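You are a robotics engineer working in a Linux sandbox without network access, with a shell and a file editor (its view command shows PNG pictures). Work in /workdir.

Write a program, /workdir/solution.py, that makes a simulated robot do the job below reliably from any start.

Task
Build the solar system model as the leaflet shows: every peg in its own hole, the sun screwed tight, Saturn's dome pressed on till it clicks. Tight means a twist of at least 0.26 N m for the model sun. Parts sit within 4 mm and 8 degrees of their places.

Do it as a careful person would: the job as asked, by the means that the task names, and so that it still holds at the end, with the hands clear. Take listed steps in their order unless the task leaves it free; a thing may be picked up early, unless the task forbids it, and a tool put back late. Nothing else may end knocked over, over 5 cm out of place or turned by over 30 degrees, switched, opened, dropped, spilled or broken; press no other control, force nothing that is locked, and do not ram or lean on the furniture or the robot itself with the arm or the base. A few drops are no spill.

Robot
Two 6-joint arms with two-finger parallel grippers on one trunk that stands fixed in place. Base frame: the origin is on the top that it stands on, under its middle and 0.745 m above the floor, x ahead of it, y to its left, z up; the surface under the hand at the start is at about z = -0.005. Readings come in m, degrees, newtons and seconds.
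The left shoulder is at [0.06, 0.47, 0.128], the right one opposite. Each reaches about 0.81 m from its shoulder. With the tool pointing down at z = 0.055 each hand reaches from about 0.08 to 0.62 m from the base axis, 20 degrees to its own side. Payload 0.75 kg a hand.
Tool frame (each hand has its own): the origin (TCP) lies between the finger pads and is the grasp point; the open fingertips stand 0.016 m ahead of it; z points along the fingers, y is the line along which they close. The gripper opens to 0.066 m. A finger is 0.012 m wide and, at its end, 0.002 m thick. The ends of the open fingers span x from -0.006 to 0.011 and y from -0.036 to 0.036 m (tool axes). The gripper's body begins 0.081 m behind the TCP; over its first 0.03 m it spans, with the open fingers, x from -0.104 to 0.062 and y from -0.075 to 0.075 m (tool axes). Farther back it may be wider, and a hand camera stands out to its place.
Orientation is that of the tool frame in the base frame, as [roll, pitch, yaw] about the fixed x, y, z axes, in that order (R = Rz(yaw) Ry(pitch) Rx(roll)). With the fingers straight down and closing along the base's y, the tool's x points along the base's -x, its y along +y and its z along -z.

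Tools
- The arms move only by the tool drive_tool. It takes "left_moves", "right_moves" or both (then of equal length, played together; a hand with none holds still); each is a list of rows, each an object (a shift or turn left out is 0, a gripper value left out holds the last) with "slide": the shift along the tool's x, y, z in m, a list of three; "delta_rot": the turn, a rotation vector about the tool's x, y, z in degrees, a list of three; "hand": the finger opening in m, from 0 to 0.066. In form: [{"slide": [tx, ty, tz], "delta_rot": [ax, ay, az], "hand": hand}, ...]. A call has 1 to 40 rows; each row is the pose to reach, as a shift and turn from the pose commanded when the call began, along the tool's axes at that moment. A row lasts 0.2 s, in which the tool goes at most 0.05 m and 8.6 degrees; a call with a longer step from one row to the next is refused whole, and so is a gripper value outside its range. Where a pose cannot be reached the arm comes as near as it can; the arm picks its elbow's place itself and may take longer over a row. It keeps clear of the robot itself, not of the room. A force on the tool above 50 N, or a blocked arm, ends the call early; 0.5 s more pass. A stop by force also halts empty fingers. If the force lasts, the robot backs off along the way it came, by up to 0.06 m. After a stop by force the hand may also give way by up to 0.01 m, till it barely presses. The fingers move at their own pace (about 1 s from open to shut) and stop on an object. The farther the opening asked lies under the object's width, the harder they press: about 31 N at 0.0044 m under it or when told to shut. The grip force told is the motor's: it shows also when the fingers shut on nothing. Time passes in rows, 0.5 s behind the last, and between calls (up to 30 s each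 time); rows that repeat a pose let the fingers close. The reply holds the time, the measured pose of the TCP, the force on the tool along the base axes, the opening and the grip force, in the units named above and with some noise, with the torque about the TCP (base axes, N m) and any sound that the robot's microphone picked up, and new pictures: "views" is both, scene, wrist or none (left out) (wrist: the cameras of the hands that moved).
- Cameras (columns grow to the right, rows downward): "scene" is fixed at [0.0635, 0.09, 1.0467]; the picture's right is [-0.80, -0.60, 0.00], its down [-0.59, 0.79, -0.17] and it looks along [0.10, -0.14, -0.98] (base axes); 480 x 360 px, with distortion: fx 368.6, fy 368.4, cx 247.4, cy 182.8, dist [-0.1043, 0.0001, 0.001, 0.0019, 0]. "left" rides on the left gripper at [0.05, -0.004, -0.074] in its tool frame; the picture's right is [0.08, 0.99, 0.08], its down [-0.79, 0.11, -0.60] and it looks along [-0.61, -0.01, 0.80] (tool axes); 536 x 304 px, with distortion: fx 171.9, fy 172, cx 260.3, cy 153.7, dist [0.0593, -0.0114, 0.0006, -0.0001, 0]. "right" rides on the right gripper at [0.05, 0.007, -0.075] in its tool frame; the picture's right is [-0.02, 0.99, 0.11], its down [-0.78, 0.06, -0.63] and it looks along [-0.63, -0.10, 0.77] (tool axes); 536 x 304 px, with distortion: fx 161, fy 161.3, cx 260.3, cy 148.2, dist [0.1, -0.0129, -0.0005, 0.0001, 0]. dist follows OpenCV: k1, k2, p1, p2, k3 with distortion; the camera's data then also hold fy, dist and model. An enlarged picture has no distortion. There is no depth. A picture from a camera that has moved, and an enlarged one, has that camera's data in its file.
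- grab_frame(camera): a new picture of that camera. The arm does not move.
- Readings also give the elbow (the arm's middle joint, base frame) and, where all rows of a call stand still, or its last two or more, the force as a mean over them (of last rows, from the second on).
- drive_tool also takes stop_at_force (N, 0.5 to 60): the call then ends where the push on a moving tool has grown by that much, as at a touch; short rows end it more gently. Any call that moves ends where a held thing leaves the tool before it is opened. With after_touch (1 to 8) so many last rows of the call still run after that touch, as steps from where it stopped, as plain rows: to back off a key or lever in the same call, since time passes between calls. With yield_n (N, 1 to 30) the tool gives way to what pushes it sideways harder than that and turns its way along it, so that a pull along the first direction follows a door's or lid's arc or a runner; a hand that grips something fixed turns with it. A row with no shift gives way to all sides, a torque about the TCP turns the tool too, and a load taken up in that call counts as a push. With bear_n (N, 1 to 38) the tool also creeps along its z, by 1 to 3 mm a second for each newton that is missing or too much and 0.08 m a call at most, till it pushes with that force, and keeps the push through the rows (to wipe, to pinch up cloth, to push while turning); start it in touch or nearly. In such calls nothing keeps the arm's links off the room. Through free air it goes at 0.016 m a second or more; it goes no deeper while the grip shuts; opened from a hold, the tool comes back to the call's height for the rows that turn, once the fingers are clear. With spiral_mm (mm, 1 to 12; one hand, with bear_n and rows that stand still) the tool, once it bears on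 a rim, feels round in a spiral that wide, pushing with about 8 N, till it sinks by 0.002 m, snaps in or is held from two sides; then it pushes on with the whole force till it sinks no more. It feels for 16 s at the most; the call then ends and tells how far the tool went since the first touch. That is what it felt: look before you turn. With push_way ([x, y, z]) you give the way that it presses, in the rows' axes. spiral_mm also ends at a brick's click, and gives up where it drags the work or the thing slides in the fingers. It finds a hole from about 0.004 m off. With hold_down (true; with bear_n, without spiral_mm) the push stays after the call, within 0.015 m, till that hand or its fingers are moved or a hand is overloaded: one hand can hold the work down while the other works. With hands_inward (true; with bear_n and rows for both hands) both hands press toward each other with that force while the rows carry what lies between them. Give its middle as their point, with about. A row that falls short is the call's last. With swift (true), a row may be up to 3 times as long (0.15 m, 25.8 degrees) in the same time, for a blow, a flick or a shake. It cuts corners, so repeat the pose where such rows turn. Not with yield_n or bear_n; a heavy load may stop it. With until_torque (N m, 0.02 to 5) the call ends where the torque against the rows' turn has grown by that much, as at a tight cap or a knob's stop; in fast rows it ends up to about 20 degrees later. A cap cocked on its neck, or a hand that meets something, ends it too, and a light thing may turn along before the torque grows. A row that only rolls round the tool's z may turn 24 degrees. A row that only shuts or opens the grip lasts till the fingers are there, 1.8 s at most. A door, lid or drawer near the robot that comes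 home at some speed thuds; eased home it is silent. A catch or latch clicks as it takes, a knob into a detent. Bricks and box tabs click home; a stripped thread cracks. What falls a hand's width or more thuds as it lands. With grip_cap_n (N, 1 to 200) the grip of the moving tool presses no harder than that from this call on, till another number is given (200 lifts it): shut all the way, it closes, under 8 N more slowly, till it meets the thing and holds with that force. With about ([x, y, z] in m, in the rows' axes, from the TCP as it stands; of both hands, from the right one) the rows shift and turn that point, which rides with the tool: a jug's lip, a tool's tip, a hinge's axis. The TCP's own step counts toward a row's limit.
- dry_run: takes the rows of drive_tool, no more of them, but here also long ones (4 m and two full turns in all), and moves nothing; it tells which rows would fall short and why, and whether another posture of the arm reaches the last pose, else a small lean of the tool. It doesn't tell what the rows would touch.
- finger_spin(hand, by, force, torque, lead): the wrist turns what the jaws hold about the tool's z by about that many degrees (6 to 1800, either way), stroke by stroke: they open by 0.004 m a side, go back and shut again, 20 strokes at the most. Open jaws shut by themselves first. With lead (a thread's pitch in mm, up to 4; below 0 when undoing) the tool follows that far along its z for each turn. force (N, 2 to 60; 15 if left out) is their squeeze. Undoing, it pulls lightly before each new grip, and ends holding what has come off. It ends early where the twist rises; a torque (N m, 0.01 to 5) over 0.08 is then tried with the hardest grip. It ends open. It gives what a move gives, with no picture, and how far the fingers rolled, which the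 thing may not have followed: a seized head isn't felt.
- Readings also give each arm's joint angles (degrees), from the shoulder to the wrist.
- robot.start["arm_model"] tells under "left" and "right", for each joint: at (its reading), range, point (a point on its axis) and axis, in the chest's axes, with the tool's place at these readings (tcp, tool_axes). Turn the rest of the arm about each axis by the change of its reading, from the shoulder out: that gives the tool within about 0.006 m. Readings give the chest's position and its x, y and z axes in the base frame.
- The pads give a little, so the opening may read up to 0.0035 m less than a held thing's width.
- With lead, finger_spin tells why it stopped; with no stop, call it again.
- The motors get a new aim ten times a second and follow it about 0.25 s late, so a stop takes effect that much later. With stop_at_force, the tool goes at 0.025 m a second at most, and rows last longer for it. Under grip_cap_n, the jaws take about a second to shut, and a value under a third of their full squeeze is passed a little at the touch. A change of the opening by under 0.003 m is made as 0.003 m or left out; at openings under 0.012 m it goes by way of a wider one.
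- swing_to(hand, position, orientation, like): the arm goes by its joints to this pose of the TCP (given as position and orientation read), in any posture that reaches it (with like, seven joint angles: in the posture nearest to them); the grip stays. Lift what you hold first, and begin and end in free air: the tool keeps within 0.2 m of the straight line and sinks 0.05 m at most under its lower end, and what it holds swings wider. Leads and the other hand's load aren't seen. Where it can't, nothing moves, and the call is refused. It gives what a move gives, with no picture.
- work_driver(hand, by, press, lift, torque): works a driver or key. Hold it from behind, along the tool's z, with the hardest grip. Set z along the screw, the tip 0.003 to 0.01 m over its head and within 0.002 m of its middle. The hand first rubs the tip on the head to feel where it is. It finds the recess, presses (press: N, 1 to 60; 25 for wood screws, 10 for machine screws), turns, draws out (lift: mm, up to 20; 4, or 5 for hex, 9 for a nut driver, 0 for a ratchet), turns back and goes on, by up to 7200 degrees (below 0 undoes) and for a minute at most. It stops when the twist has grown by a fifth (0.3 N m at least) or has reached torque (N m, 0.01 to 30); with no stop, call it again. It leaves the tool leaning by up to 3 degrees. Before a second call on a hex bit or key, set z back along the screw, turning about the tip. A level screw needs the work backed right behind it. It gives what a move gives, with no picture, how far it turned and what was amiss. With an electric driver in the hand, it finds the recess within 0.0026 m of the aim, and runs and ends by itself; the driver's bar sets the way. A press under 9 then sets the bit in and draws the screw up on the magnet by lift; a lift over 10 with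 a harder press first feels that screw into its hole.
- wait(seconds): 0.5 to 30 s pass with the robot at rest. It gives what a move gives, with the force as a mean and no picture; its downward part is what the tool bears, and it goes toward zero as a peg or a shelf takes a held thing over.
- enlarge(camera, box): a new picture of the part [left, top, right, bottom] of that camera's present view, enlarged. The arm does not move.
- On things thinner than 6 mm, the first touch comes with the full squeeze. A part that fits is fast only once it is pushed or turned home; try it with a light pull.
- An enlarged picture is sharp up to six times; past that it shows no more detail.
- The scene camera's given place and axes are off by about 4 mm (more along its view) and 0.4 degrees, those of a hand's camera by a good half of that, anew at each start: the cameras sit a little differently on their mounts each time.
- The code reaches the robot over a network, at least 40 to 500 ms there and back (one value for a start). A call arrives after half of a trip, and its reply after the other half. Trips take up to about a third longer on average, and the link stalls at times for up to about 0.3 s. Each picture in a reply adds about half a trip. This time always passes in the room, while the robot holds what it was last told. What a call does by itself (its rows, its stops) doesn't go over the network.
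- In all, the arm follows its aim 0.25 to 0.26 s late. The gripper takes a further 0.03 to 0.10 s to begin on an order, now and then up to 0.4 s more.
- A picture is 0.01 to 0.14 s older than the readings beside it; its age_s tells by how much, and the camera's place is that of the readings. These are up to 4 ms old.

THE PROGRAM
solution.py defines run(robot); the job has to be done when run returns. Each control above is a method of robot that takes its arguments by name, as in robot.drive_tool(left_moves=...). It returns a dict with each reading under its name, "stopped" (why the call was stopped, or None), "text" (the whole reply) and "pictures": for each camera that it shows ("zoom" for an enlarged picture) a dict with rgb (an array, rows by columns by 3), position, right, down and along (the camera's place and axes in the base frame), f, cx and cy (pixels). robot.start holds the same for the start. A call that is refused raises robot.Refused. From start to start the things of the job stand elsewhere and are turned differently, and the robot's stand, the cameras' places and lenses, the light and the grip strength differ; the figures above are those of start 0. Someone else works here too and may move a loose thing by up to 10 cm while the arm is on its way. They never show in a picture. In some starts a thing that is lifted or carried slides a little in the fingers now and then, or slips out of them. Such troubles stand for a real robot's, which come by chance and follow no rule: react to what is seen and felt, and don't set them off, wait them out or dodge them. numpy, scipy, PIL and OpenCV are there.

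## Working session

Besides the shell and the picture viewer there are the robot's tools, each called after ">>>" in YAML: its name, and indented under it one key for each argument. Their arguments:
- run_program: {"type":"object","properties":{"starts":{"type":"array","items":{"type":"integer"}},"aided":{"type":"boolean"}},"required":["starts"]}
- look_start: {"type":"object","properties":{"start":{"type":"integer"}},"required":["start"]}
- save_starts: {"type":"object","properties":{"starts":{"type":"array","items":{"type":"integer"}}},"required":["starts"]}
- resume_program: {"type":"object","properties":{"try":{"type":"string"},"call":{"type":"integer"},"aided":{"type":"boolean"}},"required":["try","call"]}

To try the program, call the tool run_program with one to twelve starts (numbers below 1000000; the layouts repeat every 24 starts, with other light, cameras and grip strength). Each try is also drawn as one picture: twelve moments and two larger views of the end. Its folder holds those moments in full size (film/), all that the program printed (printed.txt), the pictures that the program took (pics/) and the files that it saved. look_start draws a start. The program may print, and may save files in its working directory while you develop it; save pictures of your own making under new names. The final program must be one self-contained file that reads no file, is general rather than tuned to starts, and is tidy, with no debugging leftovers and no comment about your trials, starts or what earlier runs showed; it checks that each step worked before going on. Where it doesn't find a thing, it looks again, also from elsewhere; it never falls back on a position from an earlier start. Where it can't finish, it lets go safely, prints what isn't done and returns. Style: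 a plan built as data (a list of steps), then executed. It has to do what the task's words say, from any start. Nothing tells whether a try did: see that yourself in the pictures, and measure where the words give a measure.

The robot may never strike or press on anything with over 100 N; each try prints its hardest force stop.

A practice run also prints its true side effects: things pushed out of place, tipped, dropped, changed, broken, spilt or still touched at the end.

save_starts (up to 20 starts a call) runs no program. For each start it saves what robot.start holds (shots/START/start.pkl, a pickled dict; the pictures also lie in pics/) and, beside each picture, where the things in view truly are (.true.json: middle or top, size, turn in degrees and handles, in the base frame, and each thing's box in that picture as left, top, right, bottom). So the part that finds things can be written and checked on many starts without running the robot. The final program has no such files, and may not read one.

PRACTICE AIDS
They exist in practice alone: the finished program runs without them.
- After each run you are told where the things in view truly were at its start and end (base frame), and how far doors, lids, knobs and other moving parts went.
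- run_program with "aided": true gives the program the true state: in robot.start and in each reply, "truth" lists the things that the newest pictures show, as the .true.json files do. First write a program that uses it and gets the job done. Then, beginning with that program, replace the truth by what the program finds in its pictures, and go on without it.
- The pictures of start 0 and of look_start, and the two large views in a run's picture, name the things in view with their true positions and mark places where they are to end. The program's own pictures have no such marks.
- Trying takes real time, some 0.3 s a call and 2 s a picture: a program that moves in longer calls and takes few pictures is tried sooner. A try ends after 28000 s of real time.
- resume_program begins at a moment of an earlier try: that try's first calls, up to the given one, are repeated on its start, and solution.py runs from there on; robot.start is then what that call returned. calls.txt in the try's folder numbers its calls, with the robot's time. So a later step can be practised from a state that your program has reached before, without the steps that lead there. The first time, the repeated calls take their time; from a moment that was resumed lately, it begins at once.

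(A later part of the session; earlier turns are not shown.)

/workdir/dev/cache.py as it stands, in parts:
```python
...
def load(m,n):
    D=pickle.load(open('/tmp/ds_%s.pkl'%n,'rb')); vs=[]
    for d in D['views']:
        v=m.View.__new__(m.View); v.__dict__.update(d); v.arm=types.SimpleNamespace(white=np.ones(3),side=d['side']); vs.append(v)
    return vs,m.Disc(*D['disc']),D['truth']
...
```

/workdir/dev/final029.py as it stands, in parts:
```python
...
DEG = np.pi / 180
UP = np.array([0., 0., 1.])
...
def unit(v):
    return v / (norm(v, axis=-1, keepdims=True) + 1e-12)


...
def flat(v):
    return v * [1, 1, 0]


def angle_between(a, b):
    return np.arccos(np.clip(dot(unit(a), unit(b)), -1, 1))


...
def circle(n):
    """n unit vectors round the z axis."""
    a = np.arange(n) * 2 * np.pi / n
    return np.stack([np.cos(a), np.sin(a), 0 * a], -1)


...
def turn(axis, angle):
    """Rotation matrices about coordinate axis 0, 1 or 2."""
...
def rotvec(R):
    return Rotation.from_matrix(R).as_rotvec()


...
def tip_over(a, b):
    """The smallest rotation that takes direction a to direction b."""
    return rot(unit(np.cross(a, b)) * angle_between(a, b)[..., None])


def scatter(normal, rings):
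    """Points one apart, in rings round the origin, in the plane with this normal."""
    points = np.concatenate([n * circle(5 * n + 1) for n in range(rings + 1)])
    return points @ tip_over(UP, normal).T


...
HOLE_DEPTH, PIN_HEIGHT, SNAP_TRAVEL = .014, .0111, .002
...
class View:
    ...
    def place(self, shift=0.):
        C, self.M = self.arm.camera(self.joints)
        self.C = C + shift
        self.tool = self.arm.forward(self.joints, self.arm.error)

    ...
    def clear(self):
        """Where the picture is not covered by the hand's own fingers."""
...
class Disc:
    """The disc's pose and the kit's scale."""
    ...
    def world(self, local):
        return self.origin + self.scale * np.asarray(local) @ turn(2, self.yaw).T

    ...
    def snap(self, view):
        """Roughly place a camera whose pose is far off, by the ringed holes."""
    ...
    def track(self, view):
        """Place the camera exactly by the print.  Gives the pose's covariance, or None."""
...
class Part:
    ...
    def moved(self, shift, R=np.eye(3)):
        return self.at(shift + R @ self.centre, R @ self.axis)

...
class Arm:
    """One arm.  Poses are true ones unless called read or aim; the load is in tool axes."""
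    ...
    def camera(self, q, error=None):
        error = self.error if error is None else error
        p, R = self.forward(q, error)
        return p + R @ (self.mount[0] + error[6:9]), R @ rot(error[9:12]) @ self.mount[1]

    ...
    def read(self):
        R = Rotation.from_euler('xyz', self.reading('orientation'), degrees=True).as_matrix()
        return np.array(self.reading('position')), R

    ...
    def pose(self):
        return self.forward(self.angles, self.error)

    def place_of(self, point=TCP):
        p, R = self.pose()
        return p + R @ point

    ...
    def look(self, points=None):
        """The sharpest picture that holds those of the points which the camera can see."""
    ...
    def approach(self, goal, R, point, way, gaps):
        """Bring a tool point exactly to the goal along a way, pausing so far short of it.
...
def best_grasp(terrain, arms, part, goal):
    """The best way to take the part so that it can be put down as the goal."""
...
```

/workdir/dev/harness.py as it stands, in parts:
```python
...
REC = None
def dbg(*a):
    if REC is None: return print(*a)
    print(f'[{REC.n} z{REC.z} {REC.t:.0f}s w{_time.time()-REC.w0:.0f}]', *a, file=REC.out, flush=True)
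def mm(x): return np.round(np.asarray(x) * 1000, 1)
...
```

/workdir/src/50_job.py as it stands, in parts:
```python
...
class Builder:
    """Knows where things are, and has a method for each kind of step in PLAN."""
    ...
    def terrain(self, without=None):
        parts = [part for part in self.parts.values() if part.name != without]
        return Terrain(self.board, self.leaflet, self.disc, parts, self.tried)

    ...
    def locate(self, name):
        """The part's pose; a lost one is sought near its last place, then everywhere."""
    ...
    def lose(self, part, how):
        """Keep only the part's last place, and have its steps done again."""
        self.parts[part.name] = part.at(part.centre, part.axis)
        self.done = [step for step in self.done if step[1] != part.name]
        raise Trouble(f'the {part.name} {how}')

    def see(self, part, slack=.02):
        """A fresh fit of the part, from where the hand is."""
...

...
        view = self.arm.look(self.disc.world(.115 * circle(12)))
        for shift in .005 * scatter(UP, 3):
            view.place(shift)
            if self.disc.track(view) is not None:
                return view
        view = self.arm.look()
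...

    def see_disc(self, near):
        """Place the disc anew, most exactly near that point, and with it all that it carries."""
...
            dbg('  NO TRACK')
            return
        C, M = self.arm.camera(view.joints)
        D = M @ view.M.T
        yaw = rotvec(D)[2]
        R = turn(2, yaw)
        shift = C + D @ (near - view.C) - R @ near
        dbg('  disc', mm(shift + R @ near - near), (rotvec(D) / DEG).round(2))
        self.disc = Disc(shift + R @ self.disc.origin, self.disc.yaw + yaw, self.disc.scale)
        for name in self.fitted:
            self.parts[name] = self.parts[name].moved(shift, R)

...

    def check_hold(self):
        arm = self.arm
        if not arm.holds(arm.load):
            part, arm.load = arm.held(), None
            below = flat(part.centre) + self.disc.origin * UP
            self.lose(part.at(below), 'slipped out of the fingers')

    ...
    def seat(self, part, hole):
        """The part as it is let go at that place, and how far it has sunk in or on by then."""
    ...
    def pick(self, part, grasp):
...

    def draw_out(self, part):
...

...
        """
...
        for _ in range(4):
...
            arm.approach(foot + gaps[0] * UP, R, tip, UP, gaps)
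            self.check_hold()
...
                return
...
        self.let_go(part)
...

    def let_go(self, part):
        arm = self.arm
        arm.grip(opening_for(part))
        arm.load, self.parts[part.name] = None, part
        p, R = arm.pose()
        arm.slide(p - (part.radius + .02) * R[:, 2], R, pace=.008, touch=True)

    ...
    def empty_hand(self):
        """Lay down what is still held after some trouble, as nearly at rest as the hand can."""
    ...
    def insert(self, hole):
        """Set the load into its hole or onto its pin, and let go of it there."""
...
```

```bash
cd /workdir && python3 dev/final.py; for r in runs/031_*; do echo $r; grep "DRAW\|TROUBLE\|TILTED\|NO TRACK\|>>\|Error" $r/dbg.txt | cut -c1-150; done
```

```text
1756 lines; 0 over 100
unused def run
UNDEFINED run {'trouble'}
runs/031_start101
[218 z167 202s w328] DRAW draw_out right 0.9 r 51.4 [0.266, -0.067, 0.016] -88.0 [0.242, -0.112, 0.032]
[259 z174 256s w402] DRAW _wedge right 0.8 r 87.8 [0.266, -0.068, 0.016] -88.0 [0.208, -0.002, 0.032]
[280 z177 280s w436]   TILTED [ 1.76  6.34 -0.62]
[291 z177 294s w459] TROUBLE the venus was not seen to come out of its hole
[291 z177 294s w460] DRAW draw_out left 1.2 r 88.0 [0.259, -0.066, 0.016] -88.0 [0.217, -0.005, 0.027]
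[295 z178 305s w470] TROUBLE the venus is not where it was
[338 z210 363s w532] DRAW _false right 5.7 r 62.9 [0.259, -0.066, 0.016] -88.0 [0.217, -0.005, 0.027]
[368 z216 402s w593] DRAW _wedge right 1.1 r 70.0 [0.26, -0.065, 0.016] -88.0 [0.195, -0.091, 0.032]
[408 z223 452s w673] DRAW draw_out right 1.3 r 99.8 [0.256, -0.066, 0.016] -89.0 [0.355, -0.055, 0.032]
[448 z230 503s w754] DRAW _wedge right 0.8 r 88.0 [0.257, -0.066, 0.016] -88.0 [0.199, 0.001, 0.032]
[469 z233 527s w793]   TILTED [ 2.37  6.81 -0.27]
[480 z233 542s w818] TROUBLE the venus was not seen to come out of its hole
[480 z233 542s w819] DRAW draw_out right 0.9 r 87.9 [0.246, -0.057, 0.016] -88.0 [0.21, 0.006, 0.027]
[483 z234 546s w826] TROUBLE the venus is not where it was
runs/031_start142
[220 z167 191s w351] DRAW draw_out right 1.5 r 53.1 [0.308, -0.034, 0.016] -85.0 [0.285, -0.082, 0.034]
[261 z174 241s w420] DRAW _wedge right 1.3 r 90.7 [0.308, -0.034, 0.016] -85.0 [0.245, 0.031, 0.034]
[301 z181 284s w484] DRAW draw_out right 3.5 r 96.4 [0.305, -0.03, 0.016] -86.0 [0.304, -0.126, 0.034]
[341 z188 330s w552] DRAW _false left 1.8 r 80.4 [0.306, -0.029, 0.016] -86.0 [0.353, 0.036, 0.034]
[372 z189 374s w609] TROUBLE the venus was not seen to come out of its hole
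[372 z189 374s w609] DRAW _wedge left 2.8 r 81.1 [0.306, -0.029, 0.016] -86.0 [0.346, 0.048, 0.028]
[375 z190 378s w614] TROUBLE the venus is not where it was
[400 z208 412s w659] DRAW draw_out left 8.0 r 98.3 [0.306, -0.029, 0.016] -86.0 [0.346, 0.048, 0.028]
[432 z214 464s w730] DRAW _wedge right 1.5 r 90.3 [0.306, -0.029, 0.016] -86.0 [0.244, 0.037, 0.034]
[473 z221 519s w811] DRAW draw_out right 0.8 r 88.6 [0.303, -0.026, 0.016] -86.0 [0.37, -0.084, 0.034]
runs/031_start147
[219 z167 200s w333] DRAW draw_out right 0.9 r 53.6 [0.317, -0.095, 0.02] -94.0 [0.287, -0.139, 0.037]
[259 z174 252s w401] DRAW _wedge right 0.8 r 92.0 [0.318, -0.094, 0.02] -94.0 [0.266, -0.019, 0.037]
[280 z177 275s w436]   TILTED [ 1.75  6.17 -0.52]
[291 z177 288s w458] TROUBLE the venus was not seen to come out of its hole
[291 z177 288s w459] DRAW draw_out left 2.4 r 92.1 [0.311, -0.094, 0.02] -94.0 [0.293, -0.007, 0.031]
[295 z178 298s w468] TROUBLE the venus is not where it was
[338 z210 358s w533] DRAW _false right 5.9 r 78.0 [0.311, -0.094, 0.02] -94.0 [0.293, -0.007, 0.031]
[368 z216 397s w591] DRAW _wedge right 1.1 r 72.7 [0.311, -0.094, 0.02] -94.0 [0.241, -0.113, 0.037]
[408 z223 446s w673] DRAW draw_out right 1.3 r 104.4 [0.308, -0.095, 0.02] -94.0 [0.412, -0.094, 0.037]
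[447 z230 494s w747] DRAW _wedge right 0.8 r 92.0 [0.309, -0.093, 0.02] -94.0 [0.256, -0.018, 0.037]
[468 z233 517s w786]   TILTED [ 1.63  6.79 -1.45]
[479 z233 530s w813] TROUBLE the venus was not seen to come out of its hole
[479 z233 530s w814] DRAW draw_out right 1.0 r 92.2 [0.3, -0.087, 0.02] -96.0 [0.287, 0.019, 0.031]
[482 z234 535s w820] TROUBLE the venus is not where it was
runs/031_start152
[219 z167 301s w377] DRAW draw_out right 1.5 r 52.6 [0.327, -0.032, 0.014] -83.0 [0.306, -0.08, 0.031]
[260 z174 369s w460] DRAW _wedge right 1.4 r 89.6 [0.327, -0.033, 0.014] -83.0 [0.263, 0.03, 0.031]
[281 z177 400s w504]   TILTED [-3.34  8.14  0.94]
[292 z177 418s w538] TROUBLE the venus was not seen to come out of its hole
[292 z177 418s w539] DRAW draw_out left 1.2 r 89.3 [0.321, -0.031, 0.014] -83.0 [0.257, 0.031, 0.031]
[333 z184 482s w632] DRAW _false left 2.1 r 80.2 [0.322, -0.032, 0.014] -83.0 [0.365, 0.034, 0.031]
[363 z185 529s w700] TROUBLE the venus was not seen to come out of its hole
[363 z185 529s w701] DRAW _wedge left 3.2 r 80.2 [0.322, -0.033, 0.014] -84.0 [0.366, 0.033, 0.031]
[384 z188 560s w755]   TILTED [ 6.06 -2.11 -2.21]
[395 z188 578s w780] TROUBLE the venus was not seen to come out of its hole
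[395 z188 578s w781] DRAW draw_out left 1.3 r 79.7 [0.323, -0.021, 0.014] -86.0 [0.359, 0.029, 0.026]
[398 z189 584s w787] TROUBLE the venus is not where it was
[419 z205 614s w825] DRAW _wedge right 6.2 r 56.5 [0.323, -0.021, 0.014] -86.0 [0.359, 0.029, 0.026]
[464 z215 697s w937] DRAW draw_out right 1.0 r 88.3 [0.323, -0.021, 0.014] -86.0 [0.39, -0.078, 0.031]
```

```bash
cd /workdir && PYTHONPATH=dev python3 - <<'E'
f='src/50_job.py'; s=open(f).read()
a=s.index('    def see_disc('); b=s.index('    def check_hold(')
s=s[:a]+'''    def view_of_disc(self):
        """A picture whose camera is placed by the disc's print, or None."""
        view = self.arm.look(self.disc.world(.115 * circle(12)))
        for shift in .005 * scatter(UP, 3):
            view.place(shift)
            if self.disc.track(view) is not None:
                return view
        view = self.arm.look()
        return view if self.disc.snap(view) and self.disc.track(view) is not None else None

    def see_disc(self, near):
        """Place the disc anew, most exactly near that point, and with it all that it carries."""
        view = self.view_of_disc()
        if view is None:
            dbg('  NO TRACK')
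            return
        C, M = self.arm.camera(view.joints)
        D = M @ view.M.T
        yaw = rotvec(D)[2]
        R = turn(2, yaw)
        shift = C + D @ (near - view.C) - R @ near
        dbg('  disc', mm(shift + R @ near - near), (rotvec(D) / DEG).round(2))
        self.disc = Disc(shift + R @ self.disc.origin, self.disc.yaw + yaw, self.disc.scale)
        for name in self.fitted:
            self.parts[name] = self.parts[name].moved(shift, R)

    def disc_is_lifted(self):
        view = self.view_of_disc()
        dbg('  disc tilt', view and round(angle_between(UP @ view.M, UP @ self.arm.camera(view.joints)[1]) / DEG, 1))
        return view and angle_between(UP @ view.M, UP @ self.arm.camera(view.joints)[1]) > 1.5 * DEG

'''+s[b:]
a=s.index('    def draw_out('); b=s.index('    def let_go(')
s=s[:a]+'''    def draw_out(self, part):
        """Lift the held peg out of the disc; if it wedges, set the disc down and lift again.

        Leaning toward the disc's middle, the peg comes loose as soon as the disc's edge rises.
        """
        arm, gaps = self.arm, np.linspace(HOLE_DEPTH + .01, 0, 9)
        tip, R, inward = arm.load.foot, arm.pose()[1], unit(flat(self.disc.origin - part.foot))
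        for _ in range(4):
            R = tip_over(UP, UP + 2 * DEG * inward) @ R
            foot = arm.place_of(tip)
            arm.approach(foot + gaps[0] * UP, R, tip, UP, gaps)
            self.check_hold()
            if not self.disc_is_lifted():
                return
            arm.approach(foot + HOLE_DEPTH * UP, R, tip, -UP, gaps - HOLE_DEPTH)
        self.let_go(part)
        self.lose(part, 'sticks in its hole')

'''+s[b:]
open(f,'w').write(s)
E
cat > exp/draw2.py <<'E'

_draw, _app = Builder.draw_out, Arm.approach
def _lean(amount):
    def f(b, part):
        n = [0]
        def app(arm, goal, R, point, way, gaps):
            n[0] += 1
            if n[0] == 2: Arm.approach = _app
            _app(arm, goal, tip_over(UP, UP + amount * unit(flat(part.centre - b.disc.origin))) @ R, point, way, gaps)
        Arm.approach = app
        try: _draw(b, part)
        finally: Arm.approach = _app
    f.__name__ = 'lean%+.2f' % amount
    return f
def _shuffle(b, name):
    b.done.remove(('fit', name))
    for k, (hole, how) in enumerate([('moon', _draw), ('jupiter', _lean(.19)), ('moon', _lean(.19)), ('uranus', _lean(-.11)), ('moon', _draw), ('neptune', _lean(.15)), ('moon', _draw), (name, _draw)]):
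        Builder.draw_out = how
        try:
            b.empty_hand(); part = b.locate(name); goal = b.seat(part, hole)[0]
            g = best_grasp(b.terrain(name), b.arms, part, goal)
            dbg('DRAW', how.__name__, g.arm.side, round(g.cost, 1), 'r', mm(norm(flat(part.centre - b.disc.origin))), REC.truth['disc']['centre'], REC.truth['disc']['yaw'], REC.truth[name]['centre'])
            b.pick(part, g); b.tried.clear(); b.insert(hole); b.see_disc(goal.foot)
            goal, sunk = b.seat(part, hole); part = b.see(goal); part.axis = unit(part.centre - goal.foot - sunk / 2 * UP)
        except Trouble as t: dbg('TROUBLE', t)
    b.done.append(('fit', name))
Builder.shuffle = _shuffle
PLAN = [('survey', 'table'), ('fit', 'venus'), ('shuffle', 'venus')]
E
sh dev/mk.sh exp/draw2.py; echo ok
```

```text
ok
```

>>> run_program:
  starts: [147,101,152]
  aided: true

```text
start 147: the program ran to its end; ended at 1174 s after 866 calls; force stops 0; side effects: none; picture: runs/032_start147/film.png
truly, at the start (base frame, m): model mercury middle [0.132, -0.216, 0.024], turned 24.0 degrees; model venus middle [0.335, 0.247, 0.026], turned 163.0 degrees; model earth middle [0.207, -0.244, 0.033], turned -151.0 degrees; model mars middle [0.435, 0.049, 0.031], turned 152.0 degrees; model jupiter middle [0.322, 0.067, 0.04], turned 2.0 degrees; saturn bowl middle [0.298, -0.28, 0.034], turned -57.0 degrees; model uranus middle [0.165, 0.129, 0.029], turned -46.0 degrees; model neptune middle [0.44, 0.132, 0.035], turned -73.0 degrees; model moon middle [0.221, 0.184, 0.029], turned -62.0 degrees; saturn ring middle [0.291, -0.358, 0.018], turned -106.0 degrees; model sun middle [0.37, -0.298, 0.034], turned -138.0 degrees; saturn dome middle [0.375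, -0.365, 0.028], turned -11.0 degrees; orbit disc middle [0.317, -0.094, 0.02], turned -95.0 degrees; cream work board middle [0.317, -0.094, 0.011], turned -95.0 degrees; solar system leaflet middle [0.572, -0.126, 0.131], turned -94.0 degrees; pink t-shirt middle [0.31, -0.57, 0.03], its own corners (two of the hem, then the upper outer ends) [[0.308, -0.649, -0.001], [0.305, -0.577, -0.001], [0.412, -0.529, -0.001], [0.229, -0.619, -0.001]], the middle of its top edge [0.339, -0.488, 0.003], 20% lying open
truly, at the end (base frame, m): model mercury middle [0.132, -0.216, 0.024], turned 24.0 degrees; model venus middle [0.279, -0.114, 0.037], turned 94.0 degrees; model earth middle [0.207, -0.244, 0.033], turned -151.0 degrees; model mars middle [0.435, 0.049, 0.031], turned 152.0 degrees; model jupiter middle [0.323, 0.067, 0.04], turned 2.0 degrees; saturn bowl middle [0.298, -0.28, 0.034], turned -57.0 degrees; model uranus middle [0.165, 0.129, 0.029], turned -46.0 degrees; model neptune middle [0.439, 0.132, 0.035], turned -73.0 degrees; model moon middle [0.222, 0.185, 0.029], turned -62.0 degrees; saturn ring middle [0.291, -0.358, 0.018], turned -106.0 degrees; model sun middle [0.37, -0.297, 0.034], turned -138.0 degrees; saturn dome middle [0.375, -0.365, 0.028], turned -11.0 degrees; pink t-shirt middle [0.31, -0.57, 0.03], its own corners (two of the hem, then the upper outer ends) [[0.308, -0.649, -0.001], [0.305, -0.577, -0.001], [0.412, -0.529, -0.001], [0.229, -0.619, -0.001]], the middle of its top edge [0.339, -0.488, 0.003], 20% lying open; cream work board middle [0.318, -0.094, 0.011], turned -95.0 degrees; orbit disc middle [0.314, -0.074, 0.02], turned -101.0 degrees; jacket middle [-0.062, 0.721, 0.32], turned 0.0 degrees
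The model is built.

start 101: the program ran to its end; ended at 650 s after 571 calls; force stops 0; side effects: none; picture: runs/032_start101/film.png
truly, at the start (base frame, m): model mercury middle [0.157, 0.224, 0.025], turned 104.0 degrees; model venus middle [0.364, 0.097, 0.028], turned -59.0 degrees; model earth middle [0.112, -0.091, 0.023], turned -23.0 degrees; model mars middle [0.42, 0.269, 0.021], turned 179.0 degrees; model jupiter middle [0.266, -0.245, 0.035], turned -36.0 degrees; saturn bowl middle [0.241, 0.225, 0.029], turned 50.0 degrees; model uranus middle [0.375, 0.238, 0.031], turned -172.0 degrees; model neptune middle [0.14, 0.153, 0.03], turned 124.0 degrees; model moon middle [0.221, -0.278, 0.025], turned -168.0 degrees; saturn ring middle [0.269, -0.321, 0.014], turned -85.0 degrees; model sun middle [0.376, -0.244, 0.022], turned -74.0 degrees; saturn dome middle [0.348, -0.318, 0.024], turned -88.0 degrees; orbit disc middle [0.266, -0.067, 0.016], turned -88.0 degrees; solar system leaflet middle [0.528, -0.101, 0.128], turned -88.0 degrees; cream work board middle [0.266, -0.067, 0.007], turned -88.0 degrees
truly, at the end (base frame, m): model mercury middle [0.158, 0.224, 0.025], turned 104.0 degrees; model venus middle [0.231, -0.1, 0.032], turned -143.0 degrees; model earth middle [0.112, -0.091, 0.023], turned -23.0 degrees; model mars middle [0.42, 0.269, 0.021], turned 179.0 degrees; model jupiter middle [0.266, -0.245, 0.035], turned -36.0 degrees; saturn bowl middle [0.241, 0.226, 0.029], turned 50.0 degrees; model uranus middle [0.375, 0.238, 0.031], turned -172.0 degrees; model neptune middle [0.14, 0.153, 0.03], turned 124.0 degrees; model moon middle [0.221, -0.278, 0.025], turned -168.0 degrees; saturn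 ring middle [0.269, -0.32, 0.014], turned -85.0 degrees; model sun middle [0.375, -0.243, 0.022], turned -76.0 degrees; saturn dome middle [0.348, -0.318, 0.024], turned -88.0 degrees; pink t-shirt middle [0.31, -0.541, 0.027], its own corners (two of the hem, then the upper outer ends) [[0.317, -0.62, -0.004], [0.306, -0.548, -0.004], [0.407, -0.489, -0.004], [0.235, -0.598, -0.004]], the middle of its top edge [0.33, -0.456, 0.0], 20% lying open; solar system leaflet middle [0.528, -0.101, 0.128], turned -88.0 degrees; orbit disc middle [0.257, -0.055, 0.016], turned -89.0 degrees
The model is built.

start 152: the program ran to its end; ended at 892 s after 587 calls; force stops 0; side effects: none; picture: runs/032_start152/film.png
truly, at the start (base frame, m): model mercury middle [0.25, -0.221, 0.024], turned 60.0 degrees; model venus middle [0.349, 0.282, 0.027], turned -171.0 degrees; model earth middle [0.185, -0.146, 0.022], turned 3.0 degrees; model mars middle [0.382, 0.319, 0.02], turned -159.0 degrees; model jupiter middle [0.484, -0.23, 0.034], turned -167.0 degrees; saturn bowl middle [0.341, 0.115, 0.028], turned -2.0 degrees; model uranus middle [0.157, 0.094, 0.024], turned 116.0 degrees; model neptune middle [0.435, 0.309, 0.023], turned -161.0 degrees; model moon middle [0.252, 0.237, 0.023], turned -27.0 degrees; saturn ring middle [0.353, -0.29, 0.012], turned -95.0 degrees; model sun middle [0.412, -0.221, 0.028], turned -47.0 degrees; saturn dome middle [0.434, -0.28, 0.022], turned -83.0 degrees; orbit disc middle [0.327, -0.032, 0.014], turned -83.0 degrees; cream work board middle [0.327, -0.032, 0.006], turned -83.0 degrees; solar system leaflet middle [0.6, -0.016, 0.126], turned -84.0 degrees; pink t-shirt middle [0.414, -0.5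, 0.025], its own corners (two of the hem, then the upper outer ends) [[0.428, -0.578, -0.005], [0.411, -0.508, -0.006], [0.506, -0.44, -0.006], [0.344, -0.564, -0.006]], the middle of its top edge [0.427, -0.414, -0.002], 20% lying open
truly, at the end (base frame, m): model mercury middle [0.251, -0.221, 0.024], turned 60.0 degrees; model venus middle [0.298, -0.063, 0.031], turned -130.0 degrees; model earth middle [0.185, -0.146, 0.022], turned 3.0 degrees; model mars middle [0.382, 0.319, 0.02], turned -159.0 degrees; model jupiter middle [0.485, -0.231, 0.034], turned -167.0 degrees; saturn bowl middle [0.341, 0.115, 0.028], turned -2.0 degrees; model uranus middle [0.157, 0.094, 0.024], turned 116.0 degrees; model neptune middle [0.435, 0.309, 0.023], turned -161.0 degrees; model moon middle [0.252, 0.237, 0.023], turned -27.0 degrees; saturn ring middle [0.354, -0.29, 0.012], turned -95.0 degrees; model sun middle [0.413, -0.221, 0.028], turned -47.0 degrees; saturn dome middle [0.434, -0.28, 0.022], turned -83.0 degrees; pink t-shirt middle [0.414, -0.5, 0.025], its own corners (two of the hem, then the upper outer ends) [[0.428, -0.578, -0.005], [0.411, -0.508, -0.006], [0.506, -0.44, -0.006], [0.344, -0.564, -0.006]], the middle of its top edge [0.427, -0.414, -0.002], 20% lying open
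The model is built.
```

```bash
cd /workdir && python3 dev/final.py; for r in $(ls -d runs/0* | tail -3); do echo $r; grep "DRAW\|TROUBLE\|disc tilt\|NO TRACK\|>>\|Error" $r/dbg.txt | cut -d']' -f2- | cut -c1-120; done
```

```text
1764 lines; 0 over 100
unused def run
UNDEFINED run {'trouble'}
runs/032_start101
 DRAW draw_out right 0.9 r 51.4 [0.266, -0.067, 0.016] -88.0 [0.241, -0.112, 0.032]
   disc tilt 0.1
 DRAW lean+0.19 left 1.2 r 87.6 [0.266, -0.067, 0.016] -88.0 [0.209, -0.001, 0.032]
   disc tilt 0.1
 DRAW lean+0.19 left 1.1 r 78.6 [0.263, -0.063, 0.016] -89.0 [0.312, -0.002, 0.032]
   disc tilt 0.1
 DRAW lean-0.11 right 0.8 r 87.9 [0.264, -0.061, 0.016] -89.0 [0.207, 0.006, 0.032]
   disc tilt 0.1
 DRAW draw_out right 0.8 r 93.3 [0.266, -0.062, 0.016] -89.0 [0.259, -0.155, 0.032]
   disc tilt 0.0
 DRAW lean+0.15 right 1.5 r 87.9 [0.266, -0.061, 0.016] -89.0 [0.21, 0.006, 0.032]
   disc tilt 7.3
   disc tilt 0.1
 DRAW draw_out right 1.5 r 99.8 [0.256, -0.056, 0.016] -89.0 [0.355, -0.046, 0.032]
   disc tilt 0.1
 DRAW draw_out right 1.0 r 88.0 [0.257, -0.056, 0.016] -89.0 [0.201, 0.011, 0.032]
   disc tilt 0.1
runs/032_start147
 DRAW draw_out right 0.9 r 53.7 [0.317, -0.094, 0.02] -95.0 [0.287, -0.139, 0.037]
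   disc tilt 0.1
 DRAW lean+0.19 left 2.4 r 92.0 [0.318, -0.094, 0.02] -94.0 [0.266, -0.018, 0.037]
   disc tilt 0.0
 DRAW lean+0.19 left 2.2 r 82.1 [0.313, -0.089, 0.02] -95.0 [0.371, -0.031, 0.037]
   disc tilt 7.1
   disc tilt 0.1
 DRAW lean-0.11 right 1.0 r 92.2 [0.319, -0.08, 0.02] -97.0 [0.27, -0.002, 0.037]
   disc tilt 0.1
 DRAW draw_out right 0.9 r 97.7 [0.321, -0.082, 0.02] -96.0 [0.301, -0.178, 0.037]
   disc tilt 0.0
 DRAW lean+0.15 right 1.8 r 91.9 [0.32, -0.082, 0.02] -96.0 [0.271, -0.005, 0.037]
   disc tilt 6.8
   disc tilt 0.0
    >> drive_tool None | the right tool went since the first touch: [-0.004, -0.0042, -0.0001]
    >> drive_tool None | the right tool went since the first touch: [-0.003, -0.0018, 0.0]
    >> drive_tool None | the right tool went since the first touch: [-0.0021, -0.0046, 0.0]
    >> drive_tool None | the right tool went since the first touch: [0.0014, -0.0012, -0.0007]
    >> drive_tool None | the right tool went since the first touch: [-0.0004, -0.003, 0.0]
 TROUBLE the venus does not go into its place
 DRAW draw_out right 5.6 r 225.1 [0.313, -0.074, 0.02] -101.0 [0.115, -0.141, 0.006]
    >> drive_tool None | the right tool went since the first touch: [-0.0003, -0.0047, -0.0001]
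    >> drive_tool None | the right tool went since the first touch: [-0.0012, -0.0058, -0.0001]
    >> drive_tool None | the right tool went since the first touch: [-0.0007, -0.0038, -0.0001]
    >> drive_tool None | the right tool went since the first touch: [-0.0003, -0.0036, -0.0001]
    >> drive_tool None | the right tool went since the first touch: [0.0, -0.0034, -0.0001]
    >> drive_tool None | the right tool went since the first touch: [-0.0001, -0.0024, -0.0001]
 TROUBLE the venus does not go into its place
 DRAW draw_out right 5.4 r 223.8 [0.314, -0.074, 0.02] -101.0 [0.117, -0.14, 0.006]
runs/032_start152
 DRAW draw_out right 1.5 r 52.4 [0.327, -0.032, 0.014] -83.0 [0.307, -0.081, 0.031]
   disc tilt 0.1
 DRAW lean+0.19 left 1.2 r 89.6 [0.328, -0.032, 0.014] -83.0 [0.263, 0.03, 0.031]
   disc tilt 0.1
 DRAW lean+0.19 left 1.1 r 80.6 [0.325, -0.03, 0.014] -84.0 [0.369, 0.037, 0.031]
   disc tilt 7.7
   disc tilt 0.1
 DRAW lean-0.11 right 1.8 r 89.5 [0.325, -0.022, 0.014] -89.0 [0.268, 0.047, 0.031]
   disc tilt 0.0
 DRAW draw_out right 1.7 r 95.0 [0.326, -0.022, 0.014] -89.0 [0.319, -0.116, 0.031]
   disc tilt 0.0
 DRAW lean+0.15 left 3.4 r 89.4 [0.326, -0.022, 0.014] -89.0 [0.269, 0.047, 0.031]
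   disc tilt 0.0
 DRAW draw_out left 3.1 r 102.0 [0.324, -0.019, 0.014] -90.0 [0.426, -0.01, 0.031]
   disc tilt 0.1
 DRAW draw_out right 2.0 r 89.6 [0.325, -0.019, 0.014] -90.0 [0.269, 0.051, 0.031]
   disc tilt 0.0
```

```bash
cd /workdir && ls runs | tail -8 && grep -n -i -E "venus|does not go|jam|draw" runs/032_start147/dbg.txt | head -80
```

```text
030_start152
031_start101
031_start142
031_start147
031_start152
032_start101
032_start147
032_start152
4:[189 z161 131s w223] found jupiter[324, 66, 55] t0 m0.91 moon[224, 184, 47] t0 m0.89 mercury[133, -216, 42] t0 m0.91 neptune[442, 131, 52] t0 m0.90 earth[208, -244, 50] t0 m0.86 uranus[167, 130, 46] t0 m0.87 ring[292, -359, 17] t0 m0.88 dome[375, -366, 21] t0 m0.83 venus[337, 246, 44] t0 m0.81 mars[437, 48, 48] t0 m0.89 sun[370, -298, 39] t0 m0.83 bowl[298, -280, 52] t0 m0.72
5:[189 z161 131s w223] STEP fit venus
6:[189 z161 131s w224] MOVE venus to venus left cost 4.7 direct 4.7 tilt 32 axis in tool [-0.5299  0.     -0.848 ] [2. 0. 8.]
8:[191 z162 166s w250]   see venus [ 1.2  0.2 -0.1] foot [ 0.9 -0.2 -0.1] tilt 0.6 match 0.82
49:[239 z171 223s w341]   see venus [-0.3  0.6 -0.6] foot [-0.3  0.5 -0.6] tilt 0.1 match 0.66
50:[239 z171 223s w341] STEP shuffle venus
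51:[239 z171 223s w342] DRAW draw_out right 0.9 r 53.7 [0.317, -0.094, 0.02] -95.0 [0.287, -0.139, 0.037]
54:[244 z172 237s w355]   see venus [-0.4 -1.1 -0.1] foot [-0.5 -1.  -0.1] tilt 0.8 match 0.77
85:[280 z178 278s w421]   see venus [-0.4  0.4 -0.3] foot [-0.3  0.8 -0.3] tilt 0.6 match 0.76
86:[280 z178 278s w422] DRAW lean+0.19 left 2.4 r 92.0 [0.318, -0.094, 0.02] -94.0 [0.266, -0.018, 0.037]
89:[285 z179 291s w434]   see venus [ 0.4  0.4 -0.2] foot [ 0.4  0.3 -0.2] tilt 1.0 match 0.79
132:[333 z189 345s w519]   see venus [-0.1  0.7 -0.5] foot [-0.2  0.6 -0.5] tilt 0.1 match 0.73
133:[333 z189 345s w520] DRAW lean+0.19 left 2.2 r 82.1 [0.313, -0.089, 0.02] -95.0 [0.371, -0.031, 0.037]
135:[337 z190 352s w526]   see venus [-0.4 -0.1  0.2] foot [-0.1 -0.   0.2] tilt 1.2 match 0.81
184:[393 z200 412s w624]   see venus [-0.3  0.8 -0.5] foot [-0.2  0.7 -0.5] tilt 0.1 match 0.76
185:[393 z200 412s w625] DRAW lean-0.11 right 1.0 r 92.2 [0.319, -0.08, 0.02] -97.0 [0.27, -0.002, 0.037]
188:[398 z201 425s w636]   see venus [-0.1  0.   0.1] foot [-0.1  1.1  0.1] tilt 0.6 match 0.79
219:[434 z207 466s w700]   see venus [-0.4 -0.4 -0.3] foot [-0.9 -0.4 -0.3] tilt 0.6 match 0.68
220:[434 z207 466s w701] DRAW draw_out right 0.9 r 97.7 [0.321, -0.082, 0.02] -96.0 [0.301, -0.178, 0.037]
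222:[438 z208 473s w706]   see venus [ 0.1 -0.  -0. ] foot [-0.5 -0.1 -0. ] tilt 0.5 match 0.71
253:[474 z214 514s w765]   see venus [-0.4  0.3 -0.1] foot [-0.3  0.3 -0.1] tilt 0.1 match 0.78
254:[474 z214 514s w766] DRAW lean+0.15 right 1.8 r 91.9 [0.32, -0.082, 0.02] -96.0 [0.271, -0.005, 0.037]
256:[478 z215 520s w771]   see venus [-0.1  0.5 -0.2] foot [ 0.   0.7 -0.2] tilt 0.8 match 0.81
365:[596 z235 732s w1159] TROUBLE the venus does not go into its place
366:[596 z235 732s w1159] LAY venus [ 100.  -140.    16.6] 70
384:[642 z264 773s w1211] found venus[99, -140, 7] t81 m0.81
393:[651 z268 799s w1233] inspected venus [  99.2 -140.2    7.2] [-0.987   0.0109  0.1606] 0.88 4
394:[651 z268 799s w1234] DRAW draw_out right 5.6 r 225.1 [0.313, -0.074, 0.02] -101.0 [0.115, -0.141, 0.006]
396:[655 z269 812s w1244]   see venus [ 0.5 -0.1  1.5] foot [ 0.4 -0.   1.1] tilt 80.2 match 0.81
490:[758 z286 1029s w1667] TROUBLE the venus does not go into its place
491:[758 z286 1029s w1667] LAY venus [ 100.  -140.     8.3] 81
508:[803 z315 1070s w1719] found venus[101, -140, 8] t81 m0.83
517:[812 z319 1097s w1741] inspected venus [ 100.8 -140.1    7.5] [-0.987   0.0007  0.161 ] 0.9 4
518:[812 z319 1097s w1742] DRAW draw_out right 5.4 r 223.8 [0.314, -0.074, 0.02] -101.0 [0.117, -0.14, 0.006]
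520:[816 z320 1109s w1752]   see venus [0.1 0.1 1.1] foot [0.  0.2 0.5] tilt 80.0 match 0.83
560:[864 z330 1168s w1839]   see venus [-0.1 -0.1 -1.1] foot [ 0.  -0.1 -1.1] tilt 0.2 match 0.8
```

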